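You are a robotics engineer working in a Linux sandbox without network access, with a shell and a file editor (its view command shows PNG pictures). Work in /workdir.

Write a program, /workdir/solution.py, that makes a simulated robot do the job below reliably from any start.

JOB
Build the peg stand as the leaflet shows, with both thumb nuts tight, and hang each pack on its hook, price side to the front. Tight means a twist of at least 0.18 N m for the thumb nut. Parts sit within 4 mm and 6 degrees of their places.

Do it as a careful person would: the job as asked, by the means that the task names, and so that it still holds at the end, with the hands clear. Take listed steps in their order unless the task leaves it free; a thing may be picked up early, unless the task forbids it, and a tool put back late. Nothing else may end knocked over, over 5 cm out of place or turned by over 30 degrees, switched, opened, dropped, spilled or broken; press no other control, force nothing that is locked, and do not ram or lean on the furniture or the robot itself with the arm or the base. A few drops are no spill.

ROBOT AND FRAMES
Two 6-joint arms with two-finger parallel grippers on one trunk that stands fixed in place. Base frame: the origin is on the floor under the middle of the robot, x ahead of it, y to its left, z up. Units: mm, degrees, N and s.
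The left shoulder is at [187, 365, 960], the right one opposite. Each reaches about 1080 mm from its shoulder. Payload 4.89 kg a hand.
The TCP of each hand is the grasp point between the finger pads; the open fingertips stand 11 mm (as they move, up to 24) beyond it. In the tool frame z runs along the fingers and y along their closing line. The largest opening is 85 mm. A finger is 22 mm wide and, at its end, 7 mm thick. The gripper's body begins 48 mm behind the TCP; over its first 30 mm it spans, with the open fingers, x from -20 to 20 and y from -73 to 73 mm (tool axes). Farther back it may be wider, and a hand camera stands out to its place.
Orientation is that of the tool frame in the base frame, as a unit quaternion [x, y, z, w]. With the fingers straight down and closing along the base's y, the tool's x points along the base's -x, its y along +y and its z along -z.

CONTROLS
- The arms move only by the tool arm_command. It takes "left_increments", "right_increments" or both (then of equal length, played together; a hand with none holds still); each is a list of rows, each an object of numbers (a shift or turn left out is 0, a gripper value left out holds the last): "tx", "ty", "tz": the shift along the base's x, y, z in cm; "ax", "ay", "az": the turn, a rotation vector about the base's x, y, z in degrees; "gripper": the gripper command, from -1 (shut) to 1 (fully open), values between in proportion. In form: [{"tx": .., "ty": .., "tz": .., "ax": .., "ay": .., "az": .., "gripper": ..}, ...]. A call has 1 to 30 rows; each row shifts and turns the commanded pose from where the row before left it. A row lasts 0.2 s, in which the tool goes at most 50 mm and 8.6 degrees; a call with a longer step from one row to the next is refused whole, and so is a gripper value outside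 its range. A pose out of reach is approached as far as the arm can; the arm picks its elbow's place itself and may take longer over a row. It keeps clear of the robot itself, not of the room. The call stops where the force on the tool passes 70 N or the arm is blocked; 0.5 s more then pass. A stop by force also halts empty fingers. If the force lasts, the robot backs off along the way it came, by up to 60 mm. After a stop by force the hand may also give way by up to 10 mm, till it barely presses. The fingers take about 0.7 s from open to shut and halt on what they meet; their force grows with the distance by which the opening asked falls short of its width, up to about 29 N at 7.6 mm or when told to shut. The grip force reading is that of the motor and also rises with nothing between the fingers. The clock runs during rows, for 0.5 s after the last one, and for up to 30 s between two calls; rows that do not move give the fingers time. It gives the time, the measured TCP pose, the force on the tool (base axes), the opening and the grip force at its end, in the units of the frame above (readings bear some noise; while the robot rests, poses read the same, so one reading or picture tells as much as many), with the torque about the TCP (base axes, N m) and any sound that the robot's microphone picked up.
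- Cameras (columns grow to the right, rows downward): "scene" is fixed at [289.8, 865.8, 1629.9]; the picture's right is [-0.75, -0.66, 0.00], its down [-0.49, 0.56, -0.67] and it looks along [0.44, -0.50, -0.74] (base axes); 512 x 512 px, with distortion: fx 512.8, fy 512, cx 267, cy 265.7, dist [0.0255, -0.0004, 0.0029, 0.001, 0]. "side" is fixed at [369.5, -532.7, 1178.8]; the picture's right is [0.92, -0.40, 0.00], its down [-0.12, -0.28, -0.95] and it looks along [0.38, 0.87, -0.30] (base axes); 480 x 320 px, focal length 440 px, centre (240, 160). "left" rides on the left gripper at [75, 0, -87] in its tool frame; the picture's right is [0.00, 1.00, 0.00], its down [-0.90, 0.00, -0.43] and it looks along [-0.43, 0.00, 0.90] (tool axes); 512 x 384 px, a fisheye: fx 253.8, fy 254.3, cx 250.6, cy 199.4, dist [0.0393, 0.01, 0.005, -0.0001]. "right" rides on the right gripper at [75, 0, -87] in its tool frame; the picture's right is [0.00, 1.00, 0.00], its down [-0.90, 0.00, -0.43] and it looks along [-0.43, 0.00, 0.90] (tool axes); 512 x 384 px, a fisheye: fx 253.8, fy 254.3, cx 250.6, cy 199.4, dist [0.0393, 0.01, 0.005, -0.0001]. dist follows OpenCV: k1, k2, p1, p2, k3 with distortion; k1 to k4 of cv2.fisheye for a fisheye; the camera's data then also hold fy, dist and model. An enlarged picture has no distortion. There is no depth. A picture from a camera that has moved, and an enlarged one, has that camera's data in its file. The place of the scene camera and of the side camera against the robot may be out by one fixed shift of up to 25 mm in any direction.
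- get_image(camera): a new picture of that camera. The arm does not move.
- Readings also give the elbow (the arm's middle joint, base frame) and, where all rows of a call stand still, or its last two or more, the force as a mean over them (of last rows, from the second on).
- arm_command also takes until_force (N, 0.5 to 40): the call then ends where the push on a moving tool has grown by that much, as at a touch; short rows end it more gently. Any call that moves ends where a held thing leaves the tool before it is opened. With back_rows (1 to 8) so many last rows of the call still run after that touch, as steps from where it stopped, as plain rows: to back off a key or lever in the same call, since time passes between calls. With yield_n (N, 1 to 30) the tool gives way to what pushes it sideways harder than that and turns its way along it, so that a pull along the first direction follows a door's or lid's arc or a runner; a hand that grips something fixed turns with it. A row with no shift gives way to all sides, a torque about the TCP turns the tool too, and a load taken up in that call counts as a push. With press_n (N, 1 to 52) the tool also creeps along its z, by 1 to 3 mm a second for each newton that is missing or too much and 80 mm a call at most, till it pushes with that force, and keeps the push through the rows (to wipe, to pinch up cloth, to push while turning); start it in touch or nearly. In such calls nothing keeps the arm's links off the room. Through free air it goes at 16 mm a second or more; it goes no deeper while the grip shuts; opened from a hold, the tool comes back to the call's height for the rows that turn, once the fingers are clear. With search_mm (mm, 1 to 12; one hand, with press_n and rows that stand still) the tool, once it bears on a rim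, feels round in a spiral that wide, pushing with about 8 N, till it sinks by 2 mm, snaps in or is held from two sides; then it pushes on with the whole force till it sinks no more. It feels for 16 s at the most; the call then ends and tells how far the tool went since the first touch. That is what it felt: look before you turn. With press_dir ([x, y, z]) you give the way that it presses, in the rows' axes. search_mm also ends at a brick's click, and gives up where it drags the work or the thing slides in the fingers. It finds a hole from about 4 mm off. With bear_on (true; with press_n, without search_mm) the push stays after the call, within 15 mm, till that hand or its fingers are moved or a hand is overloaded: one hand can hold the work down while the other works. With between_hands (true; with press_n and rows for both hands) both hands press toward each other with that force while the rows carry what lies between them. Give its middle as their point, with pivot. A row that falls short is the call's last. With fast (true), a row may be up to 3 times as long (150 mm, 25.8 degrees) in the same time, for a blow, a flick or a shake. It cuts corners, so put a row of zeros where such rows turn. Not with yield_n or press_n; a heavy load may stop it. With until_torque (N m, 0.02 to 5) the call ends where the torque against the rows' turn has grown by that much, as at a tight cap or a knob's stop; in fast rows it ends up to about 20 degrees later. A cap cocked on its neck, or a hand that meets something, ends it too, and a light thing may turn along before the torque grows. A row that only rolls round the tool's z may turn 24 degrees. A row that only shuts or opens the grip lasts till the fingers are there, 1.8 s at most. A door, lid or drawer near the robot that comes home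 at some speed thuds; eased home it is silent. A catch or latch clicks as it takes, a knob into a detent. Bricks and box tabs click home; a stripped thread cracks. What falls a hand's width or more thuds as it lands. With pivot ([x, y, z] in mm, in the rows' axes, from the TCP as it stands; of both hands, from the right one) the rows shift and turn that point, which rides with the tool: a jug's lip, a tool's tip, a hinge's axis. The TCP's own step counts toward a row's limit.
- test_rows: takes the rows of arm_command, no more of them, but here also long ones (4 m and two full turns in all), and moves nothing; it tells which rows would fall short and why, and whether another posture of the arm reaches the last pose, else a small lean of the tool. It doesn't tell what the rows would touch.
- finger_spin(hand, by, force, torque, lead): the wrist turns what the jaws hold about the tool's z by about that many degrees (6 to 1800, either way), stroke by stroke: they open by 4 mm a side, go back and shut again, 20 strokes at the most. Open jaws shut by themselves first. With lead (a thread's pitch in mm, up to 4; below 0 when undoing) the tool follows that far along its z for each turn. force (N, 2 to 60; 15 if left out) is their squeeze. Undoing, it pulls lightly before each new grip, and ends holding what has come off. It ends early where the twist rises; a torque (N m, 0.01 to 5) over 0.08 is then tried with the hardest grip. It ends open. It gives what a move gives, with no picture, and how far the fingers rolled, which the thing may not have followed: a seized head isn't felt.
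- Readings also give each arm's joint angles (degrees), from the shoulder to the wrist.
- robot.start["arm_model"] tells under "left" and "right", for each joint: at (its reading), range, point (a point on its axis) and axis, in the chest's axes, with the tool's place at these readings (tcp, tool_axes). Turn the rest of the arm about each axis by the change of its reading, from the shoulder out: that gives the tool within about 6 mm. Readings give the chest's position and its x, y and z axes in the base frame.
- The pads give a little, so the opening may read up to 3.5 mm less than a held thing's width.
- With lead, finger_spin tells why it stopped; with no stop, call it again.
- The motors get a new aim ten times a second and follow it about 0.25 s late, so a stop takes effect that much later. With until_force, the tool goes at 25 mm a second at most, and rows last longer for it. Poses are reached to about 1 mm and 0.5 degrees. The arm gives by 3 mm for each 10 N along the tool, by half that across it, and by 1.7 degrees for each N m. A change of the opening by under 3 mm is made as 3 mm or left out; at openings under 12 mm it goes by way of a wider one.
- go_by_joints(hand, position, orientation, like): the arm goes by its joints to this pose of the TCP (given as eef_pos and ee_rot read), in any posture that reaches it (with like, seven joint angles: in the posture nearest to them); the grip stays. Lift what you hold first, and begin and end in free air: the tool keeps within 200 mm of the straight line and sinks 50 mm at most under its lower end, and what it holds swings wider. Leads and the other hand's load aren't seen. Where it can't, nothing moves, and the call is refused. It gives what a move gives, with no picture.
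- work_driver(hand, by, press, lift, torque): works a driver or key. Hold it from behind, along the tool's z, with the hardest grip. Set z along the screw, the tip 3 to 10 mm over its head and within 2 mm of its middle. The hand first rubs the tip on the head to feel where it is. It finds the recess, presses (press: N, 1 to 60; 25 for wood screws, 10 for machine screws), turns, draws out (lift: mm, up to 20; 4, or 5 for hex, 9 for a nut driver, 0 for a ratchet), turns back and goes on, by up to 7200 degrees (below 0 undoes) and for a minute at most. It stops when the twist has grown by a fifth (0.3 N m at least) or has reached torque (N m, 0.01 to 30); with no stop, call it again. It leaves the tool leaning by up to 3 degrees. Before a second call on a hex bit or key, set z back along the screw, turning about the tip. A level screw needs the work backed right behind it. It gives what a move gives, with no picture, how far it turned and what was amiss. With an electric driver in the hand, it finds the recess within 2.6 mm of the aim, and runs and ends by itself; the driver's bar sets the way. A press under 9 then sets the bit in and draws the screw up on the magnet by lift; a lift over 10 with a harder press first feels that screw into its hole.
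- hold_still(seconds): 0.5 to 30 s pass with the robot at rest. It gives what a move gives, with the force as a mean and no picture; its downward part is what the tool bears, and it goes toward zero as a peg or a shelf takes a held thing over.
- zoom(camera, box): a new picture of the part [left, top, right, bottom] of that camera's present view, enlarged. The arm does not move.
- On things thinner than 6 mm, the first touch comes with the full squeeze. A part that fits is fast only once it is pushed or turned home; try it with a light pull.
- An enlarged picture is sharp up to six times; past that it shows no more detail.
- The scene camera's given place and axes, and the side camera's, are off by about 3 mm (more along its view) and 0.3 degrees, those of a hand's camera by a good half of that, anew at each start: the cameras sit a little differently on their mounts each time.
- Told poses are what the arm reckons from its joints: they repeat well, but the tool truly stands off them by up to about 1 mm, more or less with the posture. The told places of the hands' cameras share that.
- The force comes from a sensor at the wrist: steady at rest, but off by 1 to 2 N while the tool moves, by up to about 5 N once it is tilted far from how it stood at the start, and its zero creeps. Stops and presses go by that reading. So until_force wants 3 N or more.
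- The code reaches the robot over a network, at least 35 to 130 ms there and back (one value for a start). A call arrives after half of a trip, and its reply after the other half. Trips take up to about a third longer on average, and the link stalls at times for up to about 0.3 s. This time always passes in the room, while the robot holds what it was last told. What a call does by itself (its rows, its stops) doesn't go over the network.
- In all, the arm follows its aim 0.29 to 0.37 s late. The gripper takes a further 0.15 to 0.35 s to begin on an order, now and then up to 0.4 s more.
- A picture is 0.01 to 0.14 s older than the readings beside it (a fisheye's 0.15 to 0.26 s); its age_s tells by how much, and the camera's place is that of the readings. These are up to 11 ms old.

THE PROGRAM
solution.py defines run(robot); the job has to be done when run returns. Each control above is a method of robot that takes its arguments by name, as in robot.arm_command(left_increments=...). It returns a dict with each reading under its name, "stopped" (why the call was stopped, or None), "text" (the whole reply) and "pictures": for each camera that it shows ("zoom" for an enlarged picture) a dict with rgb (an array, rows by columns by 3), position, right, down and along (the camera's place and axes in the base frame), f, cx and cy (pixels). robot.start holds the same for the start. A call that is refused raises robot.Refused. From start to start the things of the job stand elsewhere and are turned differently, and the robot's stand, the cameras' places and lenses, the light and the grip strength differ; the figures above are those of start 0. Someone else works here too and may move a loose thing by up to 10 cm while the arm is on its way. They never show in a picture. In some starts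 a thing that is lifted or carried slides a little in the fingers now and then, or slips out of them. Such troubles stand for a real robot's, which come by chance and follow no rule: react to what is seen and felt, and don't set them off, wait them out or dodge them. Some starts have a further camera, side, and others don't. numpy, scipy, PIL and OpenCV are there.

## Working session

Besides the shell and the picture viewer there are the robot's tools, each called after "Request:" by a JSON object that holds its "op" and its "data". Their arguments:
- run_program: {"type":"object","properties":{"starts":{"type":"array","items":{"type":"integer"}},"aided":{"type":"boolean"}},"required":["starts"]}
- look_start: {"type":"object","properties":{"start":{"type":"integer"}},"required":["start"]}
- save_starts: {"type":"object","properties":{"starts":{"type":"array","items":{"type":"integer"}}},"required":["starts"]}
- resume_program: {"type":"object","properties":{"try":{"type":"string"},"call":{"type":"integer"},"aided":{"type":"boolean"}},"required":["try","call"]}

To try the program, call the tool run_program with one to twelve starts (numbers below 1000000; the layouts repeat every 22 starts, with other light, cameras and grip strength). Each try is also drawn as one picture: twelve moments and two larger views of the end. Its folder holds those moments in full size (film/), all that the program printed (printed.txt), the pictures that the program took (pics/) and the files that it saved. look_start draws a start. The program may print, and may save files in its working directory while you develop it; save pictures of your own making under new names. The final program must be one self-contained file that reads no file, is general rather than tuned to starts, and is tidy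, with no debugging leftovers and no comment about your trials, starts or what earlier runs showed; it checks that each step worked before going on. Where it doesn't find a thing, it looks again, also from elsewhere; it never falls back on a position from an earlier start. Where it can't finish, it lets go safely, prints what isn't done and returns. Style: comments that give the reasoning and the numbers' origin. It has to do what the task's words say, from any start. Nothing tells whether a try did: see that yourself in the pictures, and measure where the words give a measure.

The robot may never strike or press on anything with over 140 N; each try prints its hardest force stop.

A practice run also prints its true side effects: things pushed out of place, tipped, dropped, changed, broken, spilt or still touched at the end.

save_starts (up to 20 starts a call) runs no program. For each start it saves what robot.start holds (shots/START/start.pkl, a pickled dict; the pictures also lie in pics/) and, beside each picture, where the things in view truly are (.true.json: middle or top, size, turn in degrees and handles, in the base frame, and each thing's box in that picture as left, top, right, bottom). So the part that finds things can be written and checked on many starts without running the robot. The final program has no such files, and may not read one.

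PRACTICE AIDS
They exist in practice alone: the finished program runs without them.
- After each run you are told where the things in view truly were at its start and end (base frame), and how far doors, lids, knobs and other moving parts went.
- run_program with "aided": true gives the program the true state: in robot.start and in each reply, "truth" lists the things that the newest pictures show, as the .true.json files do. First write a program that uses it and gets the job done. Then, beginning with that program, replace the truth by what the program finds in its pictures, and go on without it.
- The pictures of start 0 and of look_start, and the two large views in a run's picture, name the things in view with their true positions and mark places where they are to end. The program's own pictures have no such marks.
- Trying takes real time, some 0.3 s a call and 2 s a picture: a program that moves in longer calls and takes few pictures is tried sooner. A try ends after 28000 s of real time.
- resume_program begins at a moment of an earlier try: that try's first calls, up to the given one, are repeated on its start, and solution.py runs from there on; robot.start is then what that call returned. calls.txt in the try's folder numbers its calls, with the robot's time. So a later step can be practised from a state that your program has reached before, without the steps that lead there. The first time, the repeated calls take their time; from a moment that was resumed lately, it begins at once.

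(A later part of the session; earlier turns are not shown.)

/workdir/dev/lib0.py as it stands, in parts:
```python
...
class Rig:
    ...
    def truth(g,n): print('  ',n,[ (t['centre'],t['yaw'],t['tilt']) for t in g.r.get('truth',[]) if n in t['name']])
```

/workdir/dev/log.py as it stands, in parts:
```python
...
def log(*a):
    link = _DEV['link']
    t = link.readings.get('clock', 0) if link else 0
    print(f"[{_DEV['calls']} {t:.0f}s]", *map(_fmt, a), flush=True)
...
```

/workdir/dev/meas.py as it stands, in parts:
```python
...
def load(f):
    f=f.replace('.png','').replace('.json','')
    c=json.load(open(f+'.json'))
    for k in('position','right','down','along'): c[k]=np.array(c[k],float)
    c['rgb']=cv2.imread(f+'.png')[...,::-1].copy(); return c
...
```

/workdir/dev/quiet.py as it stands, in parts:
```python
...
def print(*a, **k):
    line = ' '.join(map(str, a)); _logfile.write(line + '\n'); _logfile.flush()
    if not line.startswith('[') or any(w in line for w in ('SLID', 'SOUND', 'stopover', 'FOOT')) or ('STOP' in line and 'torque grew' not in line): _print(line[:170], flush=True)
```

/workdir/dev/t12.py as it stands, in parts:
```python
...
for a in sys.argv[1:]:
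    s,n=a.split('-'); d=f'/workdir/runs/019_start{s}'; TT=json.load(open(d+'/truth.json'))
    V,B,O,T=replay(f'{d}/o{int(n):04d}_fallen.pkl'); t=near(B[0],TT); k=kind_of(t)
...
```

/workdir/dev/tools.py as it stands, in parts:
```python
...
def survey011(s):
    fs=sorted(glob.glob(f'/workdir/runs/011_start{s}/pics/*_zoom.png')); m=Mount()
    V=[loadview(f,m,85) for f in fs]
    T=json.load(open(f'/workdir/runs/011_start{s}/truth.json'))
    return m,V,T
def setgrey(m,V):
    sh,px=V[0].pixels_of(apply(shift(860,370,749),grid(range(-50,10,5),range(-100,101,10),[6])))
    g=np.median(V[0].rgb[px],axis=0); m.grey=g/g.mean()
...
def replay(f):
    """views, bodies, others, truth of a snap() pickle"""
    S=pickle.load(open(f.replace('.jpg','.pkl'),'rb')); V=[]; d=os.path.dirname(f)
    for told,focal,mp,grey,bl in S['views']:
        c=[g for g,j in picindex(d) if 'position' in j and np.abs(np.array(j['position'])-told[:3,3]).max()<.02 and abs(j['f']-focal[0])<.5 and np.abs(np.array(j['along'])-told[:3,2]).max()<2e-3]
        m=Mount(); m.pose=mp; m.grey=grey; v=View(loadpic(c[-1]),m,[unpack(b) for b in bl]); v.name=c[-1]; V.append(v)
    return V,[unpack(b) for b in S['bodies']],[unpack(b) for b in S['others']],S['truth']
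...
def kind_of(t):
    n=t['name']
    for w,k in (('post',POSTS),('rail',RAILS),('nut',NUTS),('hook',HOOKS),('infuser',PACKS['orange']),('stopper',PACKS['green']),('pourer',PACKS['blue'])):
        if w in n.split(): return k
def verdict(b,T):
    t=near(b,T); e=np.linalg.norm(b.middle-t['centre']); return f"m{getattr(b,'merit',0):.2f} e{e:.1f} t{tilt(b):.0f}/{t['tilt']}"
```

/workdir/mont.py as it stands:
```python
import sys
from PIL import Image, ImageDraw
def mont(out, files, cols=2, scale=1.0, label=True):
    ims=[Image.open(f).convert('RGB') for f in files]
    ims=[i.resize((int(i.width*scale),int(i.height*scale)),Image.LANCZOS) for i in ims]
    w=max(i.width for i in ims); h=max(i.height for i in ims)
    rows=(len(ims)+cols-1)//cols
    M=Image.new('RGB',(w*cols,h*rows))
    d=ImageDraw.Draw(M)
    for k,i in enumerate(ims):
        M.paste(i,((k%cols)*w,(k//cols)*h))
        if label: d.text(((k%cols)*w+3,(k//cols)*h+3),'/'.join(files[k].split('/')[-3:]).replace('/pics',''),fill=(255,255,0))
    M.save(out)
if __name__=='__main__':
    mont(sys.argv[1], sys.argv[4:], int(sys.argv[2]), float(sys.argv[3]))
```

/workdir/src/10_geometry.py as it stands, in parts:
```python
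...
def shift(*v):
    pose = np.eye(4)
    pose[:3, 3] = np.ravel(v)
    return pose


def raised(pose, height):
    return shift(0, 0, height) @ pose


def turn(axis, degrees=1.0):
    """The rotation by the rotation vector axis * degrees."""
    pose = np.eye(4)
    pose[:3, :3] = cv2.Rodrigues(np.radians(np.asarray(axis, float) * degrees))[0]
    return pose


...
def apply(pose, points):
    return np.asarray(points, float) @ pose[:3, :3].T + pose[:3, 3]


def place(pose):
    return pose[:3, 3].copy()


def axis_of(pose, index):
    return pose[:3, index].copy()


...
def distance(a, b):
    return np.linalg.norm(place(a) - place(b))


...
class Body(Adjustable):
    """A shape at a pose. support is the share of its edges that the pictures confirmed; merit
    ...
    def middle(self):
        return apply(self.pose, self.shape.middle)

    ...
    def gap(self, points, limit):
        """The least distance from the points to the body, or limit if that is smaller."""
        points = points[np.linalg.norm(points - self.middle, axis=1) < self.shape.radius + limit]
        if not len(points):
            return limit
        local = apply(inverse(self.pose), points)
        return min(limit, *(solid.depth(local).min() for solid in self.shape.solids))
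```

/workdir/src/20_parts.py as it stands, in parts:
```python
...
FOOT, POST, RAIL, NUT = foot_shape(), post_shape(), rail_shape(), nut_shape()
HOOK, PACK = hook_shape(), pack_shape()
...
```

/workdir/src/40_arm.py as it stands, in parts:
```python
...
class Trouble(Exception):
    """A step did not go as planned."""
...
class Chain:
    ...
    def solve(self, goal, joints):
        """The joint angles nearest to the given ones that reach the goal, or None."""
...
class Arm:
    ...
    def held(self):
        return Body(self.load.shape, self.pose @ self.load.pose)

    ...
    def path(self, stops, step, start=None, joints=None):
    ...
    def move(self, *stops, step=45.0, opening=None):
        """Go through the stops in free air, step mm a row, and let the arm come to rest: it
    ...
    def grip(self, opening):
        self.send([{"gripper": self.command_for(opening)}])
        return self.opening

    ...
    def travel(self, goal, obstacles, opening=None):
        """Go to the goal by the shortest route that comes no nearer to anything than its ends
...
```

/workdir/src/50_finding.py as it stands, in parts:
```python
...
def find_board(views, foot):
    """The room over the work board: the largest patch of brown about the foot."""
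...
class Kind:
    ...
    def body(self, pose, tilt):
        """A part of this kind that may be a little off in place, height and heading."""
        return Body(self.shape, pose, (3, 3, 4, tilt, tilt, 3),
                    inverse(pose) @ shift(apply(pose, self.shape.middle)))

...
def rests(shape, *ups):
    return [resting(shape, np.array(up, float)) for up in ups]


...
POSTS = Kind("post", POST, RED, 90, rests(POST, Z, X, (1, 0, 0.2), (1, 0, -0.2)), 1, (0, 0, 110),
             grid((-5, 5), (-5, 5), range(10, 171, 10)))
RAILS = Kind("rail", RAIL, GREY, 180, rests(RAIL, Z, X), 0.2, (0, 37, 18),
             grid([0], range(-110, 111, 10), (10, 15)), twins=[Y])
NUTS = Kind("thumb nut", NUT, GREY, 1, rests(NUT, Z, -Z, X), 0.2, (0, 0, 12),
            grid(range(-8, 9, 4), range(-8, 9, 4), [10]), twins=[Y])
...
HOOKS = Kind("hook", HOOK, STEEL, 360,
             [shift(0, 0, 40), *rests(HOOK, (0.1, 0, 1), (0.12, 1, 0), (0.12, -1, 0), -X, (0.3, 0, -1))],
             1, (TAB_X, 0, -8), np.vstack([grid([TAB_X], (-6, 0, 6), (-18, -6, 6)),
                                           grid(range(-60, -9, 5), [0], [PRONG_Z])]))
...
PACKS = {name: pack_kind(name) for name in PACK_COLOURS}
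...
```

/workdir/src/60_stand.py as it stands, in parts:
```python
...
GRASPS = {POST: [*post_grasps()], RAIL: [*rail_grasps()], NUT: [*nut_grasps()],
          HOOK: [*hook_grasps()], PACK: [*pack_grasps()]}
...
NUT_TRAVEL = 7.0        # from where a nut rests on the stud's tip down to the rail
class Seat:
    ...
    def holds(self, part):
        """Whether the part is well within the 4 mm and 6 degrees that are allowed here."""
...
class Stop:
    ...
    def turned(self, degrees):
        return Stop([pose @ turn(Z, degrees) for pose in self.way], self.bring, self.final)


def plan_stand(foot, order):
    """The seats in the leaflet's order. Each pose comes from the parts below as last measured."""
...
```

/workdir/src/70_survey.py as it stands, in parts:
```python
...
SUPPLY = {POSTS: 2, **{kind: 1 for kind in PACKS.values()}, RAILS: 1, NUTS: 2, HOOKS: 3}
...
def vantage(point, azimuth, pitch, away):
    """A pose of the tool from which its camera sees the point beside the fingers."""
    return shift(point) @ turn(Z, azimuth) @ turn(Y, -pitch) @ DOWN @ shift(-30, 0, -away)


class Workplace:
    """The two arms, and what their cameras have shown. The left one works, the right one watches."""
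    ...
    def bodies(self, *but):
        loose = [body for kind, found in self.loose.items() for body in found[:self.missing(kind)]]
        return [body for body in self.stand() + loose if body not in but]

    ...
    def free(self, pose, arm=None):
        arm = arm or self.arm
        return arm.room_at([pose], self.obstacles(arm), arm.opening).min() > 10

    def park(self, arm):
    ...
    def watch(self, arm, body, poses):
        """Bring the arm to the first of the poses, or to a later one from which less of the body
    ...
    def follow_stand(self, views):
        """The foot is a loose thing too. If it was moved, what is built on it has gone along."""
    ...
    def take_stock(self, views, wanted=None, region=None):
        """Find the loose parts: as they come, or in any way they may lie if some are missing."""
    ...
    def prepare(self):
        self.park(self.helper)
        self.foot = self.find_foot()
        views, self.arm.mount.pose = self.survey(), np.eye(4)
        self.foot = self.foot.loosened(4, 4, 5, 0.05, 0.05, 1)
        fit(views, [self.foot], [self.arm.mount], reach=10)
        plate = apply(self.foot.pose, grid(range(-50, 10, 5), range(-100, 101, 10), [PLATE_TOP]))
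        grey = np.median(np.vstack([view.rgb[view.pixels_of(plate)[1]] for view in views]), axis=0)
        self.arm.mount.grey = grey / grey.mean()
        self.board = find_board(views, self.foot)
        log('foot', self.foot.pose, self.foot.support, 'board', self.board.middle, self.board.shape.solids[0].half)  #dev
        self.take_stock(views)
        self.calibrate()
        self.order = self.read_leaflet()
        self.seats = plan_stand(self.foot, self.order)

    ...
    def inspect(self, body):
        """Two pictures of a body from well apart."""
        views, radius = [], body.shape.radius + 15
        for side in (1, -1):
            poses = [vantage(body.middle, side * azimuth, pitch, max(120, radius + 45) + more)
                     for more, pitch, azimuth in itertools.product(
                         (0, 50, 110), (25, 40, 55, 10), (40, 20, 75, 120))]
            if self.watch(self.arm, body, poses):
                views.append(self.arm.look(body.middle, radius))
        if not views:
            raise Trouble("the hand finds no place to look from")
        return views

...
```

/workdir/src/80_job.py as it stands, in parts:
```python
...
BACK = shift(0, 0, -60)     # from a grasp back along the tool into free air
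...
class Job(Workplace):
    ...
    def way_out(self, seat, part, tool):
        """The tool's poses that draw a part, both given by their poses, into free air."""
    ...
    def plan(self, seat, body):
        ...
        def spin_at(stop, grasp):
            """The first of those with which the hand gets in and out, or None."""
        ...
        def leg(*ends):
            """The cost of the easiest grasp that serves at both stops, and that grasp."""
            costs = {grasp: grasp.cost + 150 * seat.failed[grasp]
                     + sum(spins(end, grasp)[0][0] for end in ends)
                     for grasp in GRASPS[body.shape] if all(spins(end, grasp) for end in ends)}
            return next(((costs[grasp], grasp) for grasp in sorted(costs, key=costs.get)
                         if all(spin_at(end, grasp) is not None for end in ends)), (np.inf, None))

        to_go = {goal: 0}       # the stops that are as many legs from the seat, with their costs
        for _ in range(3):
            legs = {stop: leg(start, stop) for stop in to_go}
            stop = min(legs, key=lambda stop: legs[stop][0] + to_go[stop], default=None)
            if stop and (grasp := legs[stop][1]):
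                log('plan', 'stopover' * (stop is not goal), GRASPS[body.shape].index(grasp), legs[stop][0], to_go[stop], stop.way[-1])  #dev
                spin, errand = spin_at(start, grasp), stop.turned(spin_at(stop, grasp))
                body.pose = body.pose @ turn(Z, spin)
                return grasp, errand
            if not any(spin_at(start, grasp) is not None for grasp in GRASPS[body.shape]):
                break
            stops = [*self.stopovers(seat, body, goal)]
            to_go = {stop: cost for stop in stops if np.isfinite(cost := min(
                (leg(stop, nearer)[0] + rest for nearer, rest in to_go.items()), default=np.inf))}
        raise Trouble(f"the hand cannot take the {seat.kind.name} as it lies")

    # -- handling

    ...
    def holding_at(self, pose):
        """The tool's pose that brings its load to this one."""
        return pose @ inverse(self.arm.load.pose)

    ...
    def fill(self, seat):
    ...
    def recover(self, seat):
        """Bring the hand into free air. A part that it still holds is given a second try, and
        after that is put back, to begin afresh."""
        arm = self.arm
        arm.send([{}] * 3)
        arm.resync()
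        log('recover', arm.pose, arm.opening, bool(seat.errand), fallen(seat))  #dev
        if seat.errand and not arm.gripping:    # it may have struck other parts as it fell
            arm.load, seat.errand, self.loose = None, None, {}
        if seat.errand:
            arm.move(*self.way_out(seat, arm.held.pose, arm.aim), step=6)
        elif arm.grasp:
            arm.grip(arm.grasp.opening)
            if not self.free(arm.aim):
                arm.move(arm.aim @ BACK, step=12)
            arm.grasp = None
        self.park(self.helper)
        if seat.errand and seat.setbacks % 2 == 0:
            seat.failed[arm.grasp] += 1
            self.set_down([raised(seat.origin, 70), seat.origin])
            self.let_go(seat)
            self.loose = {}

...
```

```bash
cd /workdir; python3 - <<'E'
p='src/80_job.py'; s=open(p).read()
old=s[s.index("        to_go = {goal: 0}"):s.index("        raise Trouble(f\"the hand cannot take")]
new='''        to_go = {goal: 0}       # the stops that are as many legs from the seat, with their costs
        stopovers = [*self.stopovers(seat, body, goal)]
        for legs_left in range(3):
            if legs_left:
                to_go = {stop: min(leg(stop, nearer)[0] + cost for nearer, cost in to_go.items())
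                         for stop in stopovers}
            stop = min(to_go, key=lambda stop: to_go[stop] + leg(start, stop)[0], default=goal)
            cost, grasp = leg(start, stop)
            if np.isfinite(cost + to_go.get(stop, np.inf)):
                log('plan', 'stopover' * (stop is not goal), GRASPS[body.shape].index(grasp), cost, to_go[stop], stop.way[-1])  #dev
                spin, errand = spin_at(start, grasp), stop.turned(spin_at(stop, grasp))
                body.pose = body.pose @ turn(Z, spin)
                return grasp, errand
            to_go = {stop: cost for stop, cost in to_go.items() if np.isfinite(cost)}
            if not to_go or all(spin_at(start, grasp) is None for grasp in GRASPS[body.shape]):
                break
'''
s=s.replace(old,new)
old=s[s.index("        if seat.errand:\n            arm.move(*self.way_out"):s.index("        self.park(self.helper)\n        if seat.errand and seat.setbacks")]
new='''        if arm.grasp and not seat.errand:
            arm.grip(arm.grasp.opening)
        way = self.way_out(seat, arm.held.pose, arm.aim) if seat.errand else [arm.aim @ BACK]
        if arm.grasp and not self.free(arm.aim) and arm.path(way, 8):
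            arm.move(*way, step=8)
        arm.grasp = arm.grasp if seat.errand else None
'''
s=s.replace(old,new)
open(p,'w').write(s)
p='src/70_survey.py'; s=open(p).read()
s=s.replace("(40, 20, 75, 120))]","(40, 20, 65, 90))]")
open(p,'w').write(s)
E
python3 - <<'E'
import json
for s in (0,1,5,7):
    T=json.load(open(f'/workdir/shots/{s}/pics/000_scene.true.json')) if 0 else None
import glob
f=sorted(glob.glob('/workdir/shots/0/**/*scene*.true.json',recursive=True))[0]
T=json.load(open(f)); print(f)
for t in T if isinstance(T,list) else T['things']: print({k:v for k,v in t.items() if k!='box'})
E
```

```text
/workdir/shots/0/pics/000_scene.true.json
{'name': 'stand post', 'centre': [710.0, 700.0, 854.0], 'size': [16.0, 16.0, 211.0], 'yaw': -90.0, 'tilt': 0, 'foot_top_z': [749.0, 960.0]}
{'name': 'stand post', 'centre': [710.0, 610.0, 854.0], 'size': [16.0, 16.0, 211.0], 'yaw': -90.0, 'tilt': 0, 'foot_top_z': [749.0, 960.0]}
{'name': 'notched rail', 'centre': [704.0, 438.0, 761.0], 'size': [279.0, 19.0, 25.0], 'yaw': 93.0, 'tilt': 0, 'foot_top_z': [749.0, 774.0]}
{'name': 'display hook', 'centre': [861.0, 745.0, 781.0], 'size': [20.0, 79.0, 38.0], 'yaw': -90.0, 'tilt': 1, 'foot_top_z': [761.0, 801.0]}
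{'name': 'tea infuser pack', 'centre': [855.0, 68.0, 805.0], 'size': [56.0, 22.0, 112.0], 'yaw': -90.0, 'tilt': 0, 'foot_top_z': [749.0, 861.0]}
{'name': 'display hook', 'centre': [861.0, 670.0, 781.0], 'size': [20.0, 79.0, 38.0], 'yaw': -90.0, 'tilt': 1, 'foot_top_z': [761.0, 801.0]}
{'name': 'bottle stopper pack', 'centre': [855.0, -19.0, 805.0], 'size': [56.0, 22.0, 112.0], 'yaw': -90.0, 'tilt': 0, 'foot_top_z': [749.0, 861.0]}
{'name': 'display hook', 'centre': [861.0, 595.0, 781.0], 'size': [20.0, 79.0, 38.0], 'yaw': -90.0, 'tilt': 1, 'foot_top_z': [761.0, 801.0]}
{'name': 'oil pourer pack', 'centre': [855.0, 155.0, 805.0], 'size': [56.0, 22.0, 112.0], 'yaw': -90.0, 'tilt': 0, 'foot_top_z': [749.0, 861.0]}
{'name': 'thumb nut', 'centre': [715.0, 130.0, 758.0], 'size': [30.0, 30.0, 18.0], 'yaw': -90.0, 'tilt': 0, 'foot_top_z': [749.0, 767.0]}
{'name': 'thumb nut', 'centre': [715.0, 45.0, 758.0], 'size': [30.0, 30.0, 18.0], 'yaw': -90.0, 'tilt': 0, 'foot_top_z': [749.0, 767.0]}
{'name': 'tea towel', 'centre': [773.0, -147.0, 780.0], 'corners': [[853.0, -117.0, 745.0], [651.0, -112.0, 789.0], [643.0, -135.0, 797.0], [892.0, -175.0, 756.0]], 'top_z': 832.0, 'own_corners': [[745.0, -114.0, 745.0], [868.0, -192.0, 745.0], [837.0, -108.0, 745.0], [672.0, -121.0, 745.0]], 'lies_open': 0.17}
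{'name': 'blue towel tub', 'centre': [790.0, -165.0, 767.0], 'size': [140.0, 260.0, 55.0], 'yaw': -90.0, 'tilt': 0, 'foot_top_z': [740.0, 795.0]}
```

```bash
cd /workdir; python3 mont.py /tmp/m.png 3 1 shots/0/pics/000_scene.png shots/0/pics/000_side.png shots/5/pics/000_scene.png shots/7/pics/000_scene.png shots/9/pics/000_scene.png shots/11/pics/000_scene.png
```

```text
(no output)
```

View /tmp/m.png

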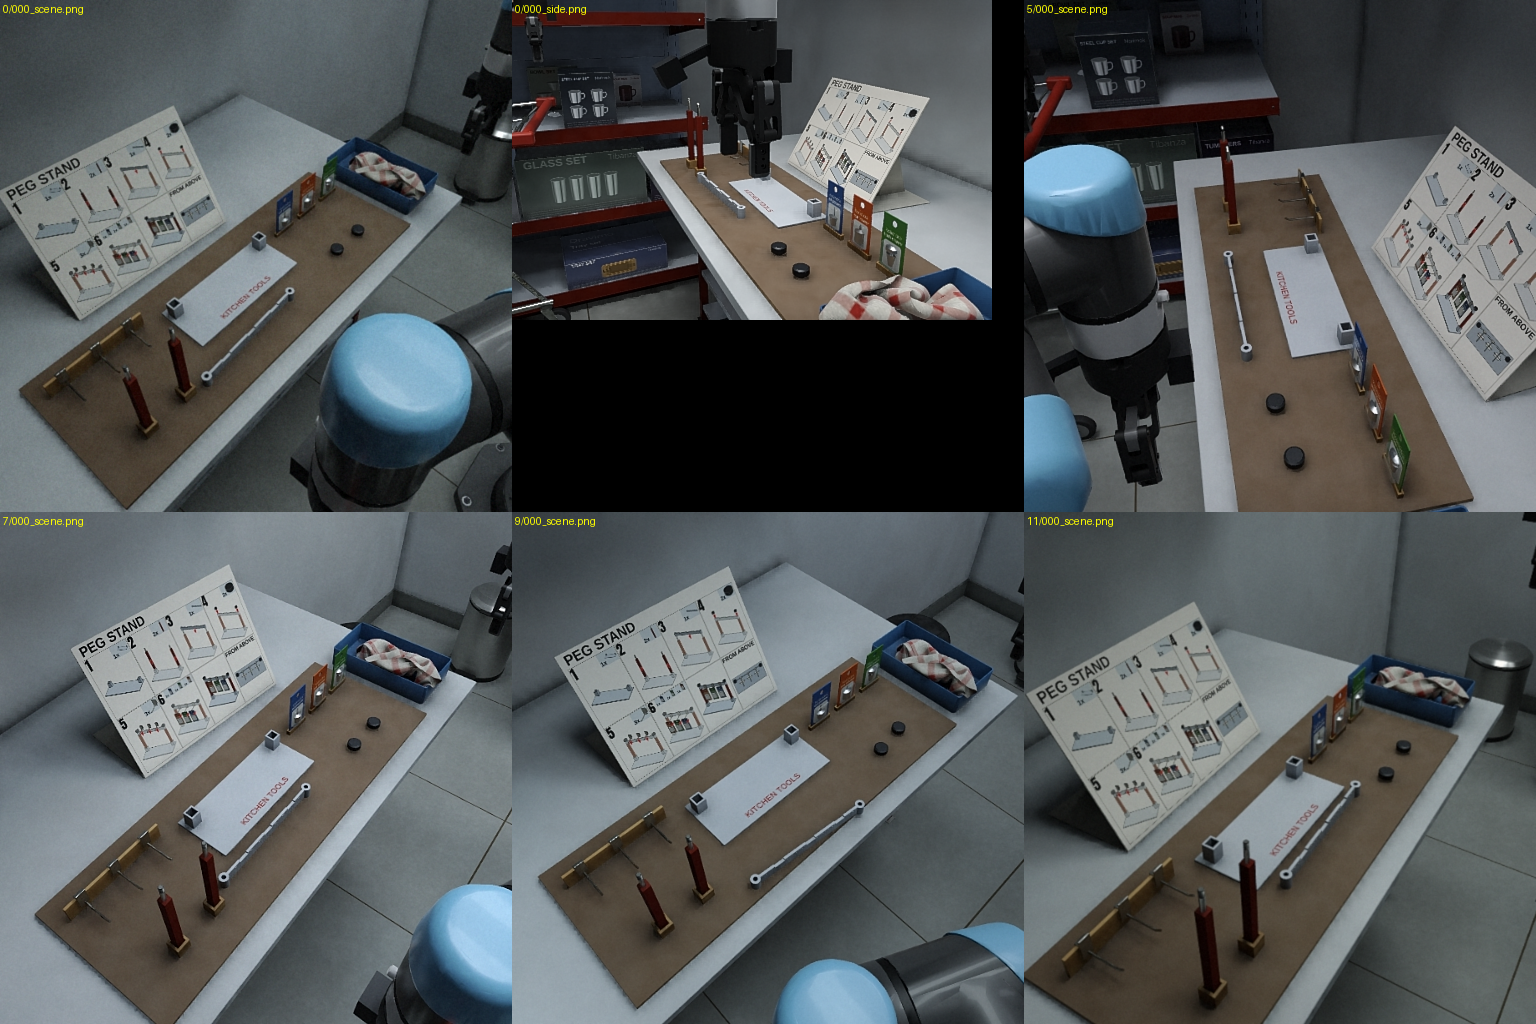

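```bash
cd /workdir; cat > dev/kin.py <<'E'
# kinematic stand-in for the robot: checks planning and routes without vision
exec(open('/workdir/dev/tools.py').read())
import time
def trace(e):
    if not isinstance(e,Trouble): raise e
def checkpoint(j): pass
def fallen(s): return ''
LOG=[]
def log(*a):
    if a[0]=='plan': LOG.append(f"{a[1][:4]}g{a[2]}/{a[3]:.0f}")
class Fake:
    class Refused(Exception): pass
    def __init__(s,n):
        s.start={k:v for k,v in pickle.load(open(f'/workdir/shots/{n}/start.pkl','rb')).items() if k!='pictures'}; s.r=dict(s.start); s.job=None; s.rows=0
    def arm_command(s,**kw):
        for arm in (s.job.arm,s.job.helper):
            rows=kw.get(arm.side+'_increments')
            if not rows: continue
            pose,j=arm.pose,arm.joints
            for r in rows:
                g=lambda *k:np.array([r.get(x,0) for x in k]); p=place(pose)+10*g('tx','ty','tz'); pose=turn(g('ax','ay','az'))@pose; pose[:3,3]=p
                j=arm.chain.solve(pose,j); s.rows+=1
                assert j is not None
                if 'gripper' in r: s.r[arm.side+'_width']=max((r['gripper']+1)*42.5, arm.grasp.width if arm.grasp else 0)
            J=np.array(s.r[arm.side+'_joint angles'],float); J[arm.chain.used]=j
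            s.r.update({arm.side+'_eef_pos':place(pose),arm.side+'_ee_rot':Rotation.from_matrix(pose[:3,:3]).as_quat(),arm.side+'_joint angles':J})
        return dict(s.r,stopped=None)
Arm.look=lambda *a:None
def fit(*a,**k): return 1
class KJob(Job):
    def locate(s,seat):
        b=s.loose[seat.kind][0] if seat.kind in s.strays else min(s.loose[seat.kind],key=lambda b:distance(b.pose,seat.where()))
        s.loose[seat.kind].remove(b); s.loose[seat.kind].insert(0,b); return b,s.inspect(b)
    def check(s,seat): s.inspect(seat.part); seat.stale=False; return seat.holds(seat.part)
    def measure_load(s,m): pass
    def call_helper(s):
        poses=[s.foot.pose@vantage((-30,0,150),az,p,a) for a,p,az in itertools.product((400,480),(55,40),(45,70,20))]
        if not s.watch(s.helper,s.arm.held,poses): raise Trouble('no helper place')
        LOG.append('h%d'%np.argmin([distance(p,s.helper.pose) for p in poses]))
    def lower_into(s,seat,way):
        s.travel(s.holding_at(way[0])); s.call_helper(); s.arm.move(s.holding_at(way[-1]))
    def set_down(s,way): s.travel(s.holding_at(way[0])); s.arm.move(s.holding_at(way[-1]))
    def tighten(s,seat): seat.part.pose=raised(seat.where(),-NUT_TRAVEL)
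def world(n,upto=0):
    f=Fake(n); j=f.job=KJob(f); j.foot=Body(FOOT,shift(860,370,749)); j.seats=plan_stand(j.foot,('orange','green','blue'))
    B=lambda k,*p:Body(k.shape,shift(*p))
    j.loose={POSTS:[B(POSTS,710,610,749),B(POSTS,710,700,749)],RAILS:[B(RAILS,690,420,749)],NUTS:[B(NUTS,715,130,749),B(NUTS,715,45,749)],
      HOOKS:[B(HOOKS,895,y,789) for y in (595,670,745)],**{PACKS[c]:[B(PACKS[c],855,y,849)] for c,y in (('blue',155),('orange',68),('green',-19))}}
    for s in j.seats[:upto]:
        s.part=Body(s.kind.shape,raised(s.where(),-NUT_TRAVEL*(s.kind is NUTS))); s.done=True; j.loose[s.kind].pop(0)
    j.park(j.helper); j.park(j.arm)
    return j
def attempt_seat(j,seat):
    LOG.clear(); t=time.time()
    try: j.fill(seat); r='ok'
    except Trouble as e: r='FAIL '+str(e)
    return f"{r} {' '.join(LOG)} {time.time()-t:.0f}s"
if __name__=='__main__':
    if sys.argv[1]=='nominal':
        for n in sys.argv[2:]:
            j=world(n); print(n,*[attempt_seat(j,s)+' |' for s in j.seats],flush=True)
    else:   # seat indices, count, seed
        rng=np.random.default_rng(int(sys.argv[3]))
        for i in range(int(sys.argv[2])):
            k=int(rng.choice([int(v) for v in sys.argv[1].split(',')])); j=world(rng.integers(12),k); seat=j.seats[k]; kind=seat.kind
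            rests_={POST:rests(POST,X),RAIL:rests(RAIL,Z,-Z,X),NUT:rests(NUT,Z,-Z,-Z,X),HOOK:HOOKS.rests[1:],PACK:rests(PACK,-X,X,-X,X,Y,-Y)}[kind.shape]
            src=j.loose[kind].pop(0)
            for _ in range(999):
                ri=rng.integers(len(rests_)); p=place(src.pose)+rng.uniform(0,1)*(place(seat.where())-place(src.pose))+rng.normal(0,50,3)-(30,0,0)
                pose=shift(*p[:2],749)@turn(Z,rng.uniform(0,360))@rests_[ri]
                if j.foot.gap(apply(pose,kind.shape.skin),1)<0.5: pose=raised(pose,6.2)
                if 640<p[0]<920 and all(o.gap(apply(pose,kind.shape.skin),1)>0.1 for o in j.bodies()): break
            j.loose[kind].insert(0,Body(kind.shape,pose)); j.strays.add(kind)
            print(i,seat.name,'rest',ri,p[:2].astype(int),'z',axis_of(pose,2).round(1),attempt_seat(j,seat),flush=True)
E
export OMP_NUM_THREADS=1; timeout 500 python3 dev/kin.py nominal 0 5 3 > /tmp/a.txt 2>&1 & timeout 500 python3 dev/kin.py nominal 1 7 9 > /tmp/b.txt 2>&1; wait; cat /tmp/a.txt /tmp/b.txt
```

```text
0 ok g0/0 h0 1s | ok g0/0 h0 1s | ok g0/45 h0 2s | ok g0/0 h2 2s | ok g0/0 h0 2s | ok g0/45 h0 4s | ok g0/45 h0 3s | ok g0/45 h0 2s | ok g0/45 h0 3s | ok g2/65 h0 3s | ok g55/55 h0 2s |
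5 ok g0/0 h0 1s | ok g0/0 h0 1s | ok g0/45 h0 2s | ok g0/0 h2 2s | ok g0/0 h0 2s | ok g0/45 h0 3s | ok g0/45 h0 2s | ok g0/45 h0 3s | ok g0/45 h0 3s | ok g2/65 h0 3s | ok g55/55 h0 2s |
3 ok g0/0 h0 1s | ok g0/0 h0 1s | ok g0/45 h0 1s | ok g0/0 h2 2s | ok g0/0 h0 2s | ok g0/45 h0 4s | ok g0/45 h0 3s | ok g0/45 h0 2s | ok g0/45 h0 3s | ok g2/65 h0 3s | ok g55/55 h0 2s |
1 ok g0/0 h0 1s | ok g0/0 h0 1s | ok g0/45 h0 1s | ok g0/0 h2 2s | ok g0/0 h0 2s | ok g0/45 h0 3s | ok g0/45 h0 2s | ok g0/45 h0 3s | ok g0/45 h0 2s | ok g2/65 h0 3s | ok g55/55 h0 2s |
7 ok g0/0 h0 1s | ok g0/0 h0 2s | ok g0/45 h0 2s | ok g0/0 h2 2s | ok g0/0 h0 2s | ok g0/45 h0 3s | ok g0/45 h0 3s | ok g0/45 h0 3s | ok g0/45 h0 2s | ok g2/65 h0 3s | ok g55/55 h0 2s |
9 ok g0/0 h0 1s | ok g0/0 h0 2s | ok g0/45 h0 2s | ok g0/0 h2 2s | ok g0/0 h0 2s | ok g0/45 h0 4s | ok g0/45 h0 2s | ok g0/45 h0 2s | ok g0/45 h0 3s | ok g2/65 h0 3s | ok g55/55 h0 2s |
```

```bash
cd /workdir; export OMP_NUM_THREADS=1; timeout 560 python3 dev/kin.py 0,1,2,3,4 40 1 > /tmp/a.txt 2>&1 & timeout 560 python3 dev/kin.py 5,6,7,8,9,10 40 2 > /tmp/b.txt 2>&1; wait; cat /tmp/a.txt /tmp/b.txt
```

```text
0 rail rest 2 [747 414] z [1.  0.2 0. ] ok g24/109 h4 2s
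1 right thumb nut rest 1 [758 106] z [ 0.  0. -1.] ok stopg10/124 g4/124 h1 7s
2 left thumb nut rest 1 [780 472] z [ 0.  0. -1.] ok stopg10/124 g4/124 h0 8s
3 left post rest 0 [754 643] z [-1.  -0.2  0. ] ok g26/203 h0 4s
4 left thumb nut rest 3 [699  91] z [ 0.1 -1.   0. ] ok g5/123 h2 2s
5 rail rest 2 [751 396] z [-0.4  0.9  0. ] ok g24/96 h4 2s
6 left post rest 0 [724 624] z [-0.6 -0.8  0. ] ok g4/141 h0 3s
7 left post rest 0 [773 549] z [0.5 0.9 0. ] ok g5/143 h0 2s
8 rail rest 2 [788 414] z [-0.2 -1.   0. ] ok g27/153 h4 2s
9 right thumb nut rest 3 [728  25] z [ 0.4 -0.9  0. ] ok g13/159 h3 2s
10 left post rest 0 [719 585] z [ 0.9 -0.5  0. ] ok g5/136 h0 2s
11 left thumb nut rest 1 [668 287] z [ 0.  0. -1.] ok stopg10/124 g4/124 h0 7s
12 left thumb nut rest 2 [863 448] z [ 0.  0. -1.] ok stopg10/124 g4/124 h0 8s
13 left post rest 0 [684 588] z [0.3 0.9 0. ] ok stopg7/89 g5/139 h0 4s
14 left thumb nut rest 0 [769 234] z [0. 0. 1.] ok g1/1 h2 2s
15 right post rest 0 [765 659] z [-0.3 -1.   0. ] ok g5/153 h1 2s
16 left thumb nut rest 1 [705 228] z [ 0.  0. -1.] ok stopg10/124 g4/124 h0 7s
17 left post rest 0 [745 509] z [-0.5  0.8  0. ] ok g4/142 h0 2s
18 rail rest 2 [811 376] z [ 0.8 -0.6  0. ] ok g25/103 h4 2s
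19 right thumb nut rest 3 [812  94] z [0.6 0.8 0. ] ok stopg11/129 g4/124 h1 6s
20 left thumb nut rest 1 [766 232] z [ 0.  0. -1.] ok stopg10/124 g4/124 h0 7s
21 right post rest 0 [812 520] z [ 0.3 -0.9  0. ] ok stopg7/89 g5/139 h1 5s
22 left thumb nut rest 3 [767 170] z [0.7 0.7 0. ] ok g13/154 h11 2s
23 rail rest 2 [725 466] z [-0.7 -0.7  0. ] ok g25/101 h4 2s
24 left thumb nut rest 0 [774 365] z [0. 0. 1.] ok g1/3 h2 2s
25 left post rest 0 [788 510] z [-0.9 -0.5  0. ] ok g4/135 h0 2s
26 right thumb nut rest 1 [822 163] z [ 0.  0. -1.] ok stopg10/124 g5/124 h6 7s
27 rail rest 2 [735 381] z [1.  0.1 0. ] ok g26/172 h4 2s
28 left thumb nut rest 2 [718 198] z [ 0.  0. -1.] ok stopg10/124 g4/124 h0 7s
29 left thumb nut rest 2 [713 314] z [ 0.  0. -1.] ok stopg10/124 g5/124 h2 7s
30 left thumb nut rest 3 [713 236] z [0.1 1.  0. ] ok g5/123 h2 2s
31 rail rest 0 [648 434] z [0. 0. 1.] ok g0/35 h0 1s
32 left thumb nut rest 0 [730 136] z [0. 0. 1.] ok g1/3 h2 1s
33 left post rest 0 [640 638] z [-1.   0.2  0. ] ok g4/133 h0 2s
34 left thumb nut rest 3 [701 223] z [-0.9 -0.5  0. ] ok g4/115 h0 2s
35 right post rest 0 [832 359] z [1.  0.3 0. ] ok g5/134 h1 2s
36 right thumb nut rest 2 [741 112] z [ 0.  0. -1.] ok stopg10/124 g4/124 h1 8s
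37 rail rest 1 [842 355] z [ 0.  0. -1.] ok stopg4/26 h0 g24/120 h4 7s
38 right thumb nut rest 3 [675  47] z [-0.3  0.9  0. ] ok g4/120 h1 2s
39 left post rest 0 [769 635] z [-0.3  0.9  0. ] ok stopg6/89 g4/139 h0 10s
0 blue pack rest 0 [679 358] z [0.4 0.9 0. ] ok g82/117 h1 2s
1 middle hook rest 0 [827 636] z [ 0.1 -0.   1. ] ok g0/39 h0 4s
2 green pack rest 5 [729  77] z [-0.3 -1.   0. ] ok stopg37/207 stopg25/102 h0 g0/45 h0 57s
3 blue pack rest 4 [778 287] z [ 0.5 -0.9  0. ] ok stopg91/208 g82/102 h1 20s
4 orange pack rest 2 [853 317] z [0.8 0.6 0. ] FAIL the hand cannot take the orange pack as it lies  1s
5 orange pack rest 3 [819 300] z [-1.   0.2  0. ] ok stopg18/195 h1 g1/45 h0 20s
6 green pack rest 3 [788 240] z [-0.4 -0.9  0. ] ok stopg21/164 h1 g0/45 h0 23s
7 green pack rest 0 [856 -64] z [-1.   0.1  0. ] ok g82/144 h1 3s
8 left hook rest 0 [786 538] z [-0.1 -0.   1. ] ok g0/41 h0 2s
9 orange pack rest 1 [842 412] z [-1.  -0.1  0. ] ok stopg18/195 h1 g1/45 h0 20s
10 orange pack rest 3 [879  47] z [-1.  -0.3  0. ] ok stopg25/141 h1 g1/45 h0 24s
11 left hook rest 1 [841 542] z [0.2 1.  0. ] ok stopg48/168 stopg36/127 g0/24 h0 56s
12 green pack rest 4 [794 239] z [0.9 0.4 0. ] ok stopg51/194 stopg25/112 h0 g0/45 h0 57s
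13 middle hook rest 1 [822 594] z [-1.   0.3  0. ] ok g37/126 h1 2s
14 left hook rest 4 [879 457] z [ 0.2  0.2 -1. ] FAIL the hand cannot take the hook as it lies  1s
15 blue pack rest 0 [780 188] z [ 0.3 -0.9  0. ] ok g82/118 h1 2s
16 blue pack rest 4 [775 198] z [ 0.7 -0.7  0. ] ok stopg92/198 g82/112 h1 22s
17 orange pack rest 3 [763 364] z [-0.8 -0.6  0. ] ok stopg20/177 h1 g0/45 h0 21s
18 orange pack rest 0 [765 331] z [ 0.4 -0.9  0. ] ok stopg76/122 g82/102 h0 21s
19 blue pack rest 0 [751 376] z [-0.6  0.8  0. ] ok g84/150 h1 2s
20 right hook rest 3 [824 534] z [ 0.8 -0.6  0. ] ok stopg86/189 stopg59/200 g1/24 h0 55s
21 left hook rest 0 [818 436] z [ 0.  -0.1  1. ] ok g12/87 h1 2s
22 green pack rest 3 [812 368] z [ 1. -0.  0.] ok stopg33/135 stopg25/102 h0 g0/45 h0 53s
23 orange pack rest 1 [736 457] z [-0.5  0.9  0. ] ok stopg25/130 h1 g0/45 h0 21s
24 green pack rest 5 [812  62] z [ 0.1 -1.   0. ] ok stopg37/207 stopg25/102 h0 g1/45 h0 55s
```

```bash
cd /workdir; cat > dev/t15.py <<'E'
# survey-level take_stock on saved surveys: t15.py nominal|fallen starts
exec(open('/workdir/dev/tools.py').read())
import time
for s in sys.argv[2:]:
    w=Workplace.__new__(Workplace); w.seats=[]; w.strays=set(); w.loose={}
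    if sys.argv[1]=='nominal':
        m,V,T=survey011(int(s)); V=V[:6]
        w.foot=Body(FOOT,shift(860,370,749),(3,3,3,.1,.1,1)); fit(V,[w.foot],[m],reach=6); setgrey(m,V)
    else:
        d=f'/workdir/runs/019_start{s}'; T=json.load(open(d+'/truth.json'))
        V,B,O,_=replay(sorted(glob.glob(d+'/o*_survey.pkl'))[1]); w.foot=B[0]; w.strays=set(SUPPLY)
    w.board=find_board(V,w.foot); t0=time.time(); w.follow_stand(V)
    print(s,'board',w.board.middle.round(),w.board.shape.solids[0].half,'foot',place(w.foot.pose),'%.0fs'%(time.time()-t0))
    t0=time.time()
    def log(*a):
        global t0
        k=[k for k in SUPPLY if k.name==a[1]][0]; TT=[t for t in T if 'centre' in t and kind_of(t) is k]
        print('   ',k.name,a[2],'%.0fs'%(time.time()-t0),len(TT),*['| '+verdict(b,TT) for b in w.loose[k][:5] if TT],flush=True); t0=time.time()
    w.take_stock(V)
E
export OMP_NUM_THREADS=1; timeout 570 python3 dev/t15.py nominal 1 2 3 5 > /tmp/a.txt 2>&1 & timeout 570 python3 dev/t15.py nominal 6 7 9 10 > /tmp/b.txt 2>&1; wait; cat /tmp/a.txt /tmp/b.txt
```

```text
1 board [795. 370. 874.] [155. 430. 125.] foot [859.94 370.48 749.26] 1s
    post  2s 2 | m0.63 e2.0 t0/0 | m0.62 e1.5 t0/0
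    orange pack  4s 1 | m0.79 e2.6 t1/3
    green pack STRAY 36s 1 | m0.88 e1.4 t93/92 | m0.30 e43.2 t87/92
    blue pack STRAY 45s 1 | m0.88 e1.8 t103/104 | m0.43 e266.3 t30/104 | m0.34 e329.8 t27/104 | m0.31 e258.4 t145/104 | m0.25 e46.1 t130/104
    rail  18s 1 | m0.79 e1.2 t0/0
    thumb nut  4s 2 | m0.70 e1.0 t0/0 | m0.64 e0.8 t0/0 | m0.31 e200.6 t180/0
    hook  18s 3 | m0.64 e5.4 t0/1 | m0.54 e1.9 t0/1 | m0.36 e455.2 t1/1 | m0.35 e404.0 t1/1 | m0.26 e655.5 t1/1
2 board [796. 369. 873.] [155. 430. 125.] foot [860.53 369.24 747.93] 1s
    post  2s 2 | m0.65 e0.8 t1/0 | m0.63 e3.8 t0/0
    orange pack  4s 1 | m0.81 e3.2 t2/0
    green pack  4s 1 | m0.78 e2.3 t2/0
    blue pack  6s 1 | m0.76 e2.1 t2/0 | m0.27 e213.0 t2/0
    rail  18s 1 | m0.79 e0.8 t1/0
    thumb nut  2s 2 | m0.73 e0.8 t0/0 | m0.69 e0.4 t0/0
    hook  18s 3 | m0.67 e5.7 t0/1 | m0.60 e1.5 t0/1 | m0.50 e6.5 t0/1 | m0.30 e440.6 t2/1 | m0.29 e635.1 t2/1
3 board [794. 370. 875.] [155. 430. 125.] foot [858.92 370.   749.56] 1s
    post  2s 2 | m0.62 e1.6 t0/0 | m0.59 e3.6 t0/0
    orange pack  4s 1 | m0.82 e3.0 t2/0
    green pack  4s 1 | m0.78 e2.5 t3/0 | m0.37 e31.7 t3/0
    blue pack  7s 1 | m0.74 e3.6 t2/0
    rail  17s 1 | m0.72 e2.0 t0/0 | m0.28 e94.5 t0/0
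    thumb nut  3s 2 | m0.69 e1.4 t0/0 | m0.64 e1.5 t0/0
    hook  18s 3 | m0.59 e6.8 t0/1 | m0.51 e2.4 t1/1 | m0.26 e441.3 t4/1 | m0.26 e659.5 t0/1
5 board [795. 369. 873.] [155. 430. 125.] foot [860.24 368.99 747.99] 1s
    post  2s 2 | m0.70 e1.3 t0/0 | m0.63 e1.2 t0/0
    orange pack  4s 1 | m0.81 e3.2 t1/0
    green pack  4s 1 | m0.76 e1.6 t2/0
    blue pack  5s 1 | m0.77 e2.1 t2/0 | m0.30 e220.4 t2/0 | m0.29 e212.8 t2/0 | m0.28 e234.6 t2/0
    rail  16s 1 | m0.84 e1.0 t0/0 | m0.32 e76.8 t0/0
    thumb nut  2s 2 | m0.72 e1.8 t0/0 | m0.69 e1.4 t0/0
    hook  14s 3 | m0.67 e6.2 t0/1 | m0.58 e1.1 t1/1 | m0.49 e2.5 t1/1 | m0.29 e225.6 t1/1 | m0.25 e656.0 t0/1
6 board [795. 368. 874.] [155. 430. 125.] foot [860.21 368.19 748.84] 2s
    post  2s 2 | m0.63 e1.5 t0/0 | m0.59 e2.4 t0/0
    orange pack  6s 1 | m0.55 e121.3 t2/90 | m0.41 e48.6 t179/90
    green pack  3s 1 | m0.69 e1.6 t2/3
    blue pack STRAY 27s 1 | m0.44 e256.0 t29/3 | m0.42 e293.5 t29/3 | m0.36 e274.2 t152/3 | m0.31 e241.9 t149/3 | m0.31 e237.1 t145/3
    rail  17s 1 | m0.76 e2.1 t0/0 | m0.30 e99.9 t180/0
    thumb nut  3s 2 | m0.70 e2.3 t0/0 | m0.66 e1.7 t0/0 | m0.39 e211.3 t0/0
    hook  19s 3 | m0.62 e7.9 t0/1 | m0.55 e3.0 t0/1 | m0.46 e3.5 t1/1 | m0.37 e477.9 t0/1 | m0.33 e53.8 t1/1
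7 board [796. 370. 874.] [155. 430. 125.] foot [860.71 369.79 748.83] 1s
    post  2s 2 | m0.69 e0.8 t0/0 | m0.63 e2.8 t0/0
    orange pack  3s 1 | m0.79 e0.8 t2/0
    green pack  4s 1 | m0.75 e0.9 t2/0
    blue pack  7s 1 | m0.77 e3.0 t2/0 | m0.27 e212.9 t0/0 | m0.26 e236.0 t2/0
    rail  18s 1 | m0.86 e1.4 t2/0
    thumb nut  3s 2 | m0.76 e0.4 t0/0 | m0.69 e0.7 t0/0
    hook  17s 3 | m0.73 e3.3 t0/1 | m0.60 e1.3 t1/1 | m0.52 e2.1 t1/1 | m0.38 e54.5 t1/1 | m0.32 e441.4 t7/1
9 board [795. 370. 872.] [155. 430. 125.] foot [860.12 369.64 746.77] 1s
    post  2s 2 | m0.65 e1.9 t0/0 | m0.56 e2.2 t0/0
    orange pack  4s 1 | m0.77 e2.3 t2/0
    green pack  3s 1 | m0.79 e1.9 t2/0 | m0.26 e24.2 t5/0
    blue pack  6s 1 | m0.77 e1.2 t2/0
    rail  17s 1 | m0.71 e1.0 t0/0 | m0.32 e113.2 t0/0
    thumb nut  2s 2 | m0.75 e4.3 t0/0 | m0.67 e2.7 t0/0
    hook  17s 3 | m0.67 e7.1 t0/1 | m0.60 e1.2 t1/1 | m0.31 e440.6 t4/1 | m0.30 e279.2 t1/1 | m0.26 e657.5 t0/1
10 board [795. 369. 873.] [155. 440. 125.] foot [859.6  369.5  748.42] 1s
    post  2s 2 | m0.62 e1.1 t0/0 | m0.35 e3.5 t0/0
    orange pack  4s 1 | m0.76 e2.6 t2/0
    green pack  4s 1 | m0.77 e2.1 t2/0
    blue pack  6s 1 | m0.75 e2.1 t2/0 | m0.27 e238.9 t1/0
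    rail  16s 1 | m0.65 e1.7 t0/0 | m0.46 e75.8 t0/0 | m0.44 e54.8 t180/0 | m0.32 e167.9 t0/0
    thumb nut  3s 2 | m0.70 e1.1 t0/0 | m0.67 e1.3 t0/0
    hook  18s 3 | m0.63 e3.0 t0/1 | m0.56 e1.3 t1/1 | m0.30 e677.5 t0/1 | m0.30 e226.8 t1/1 | m0.28 e207.4 t0/1
```

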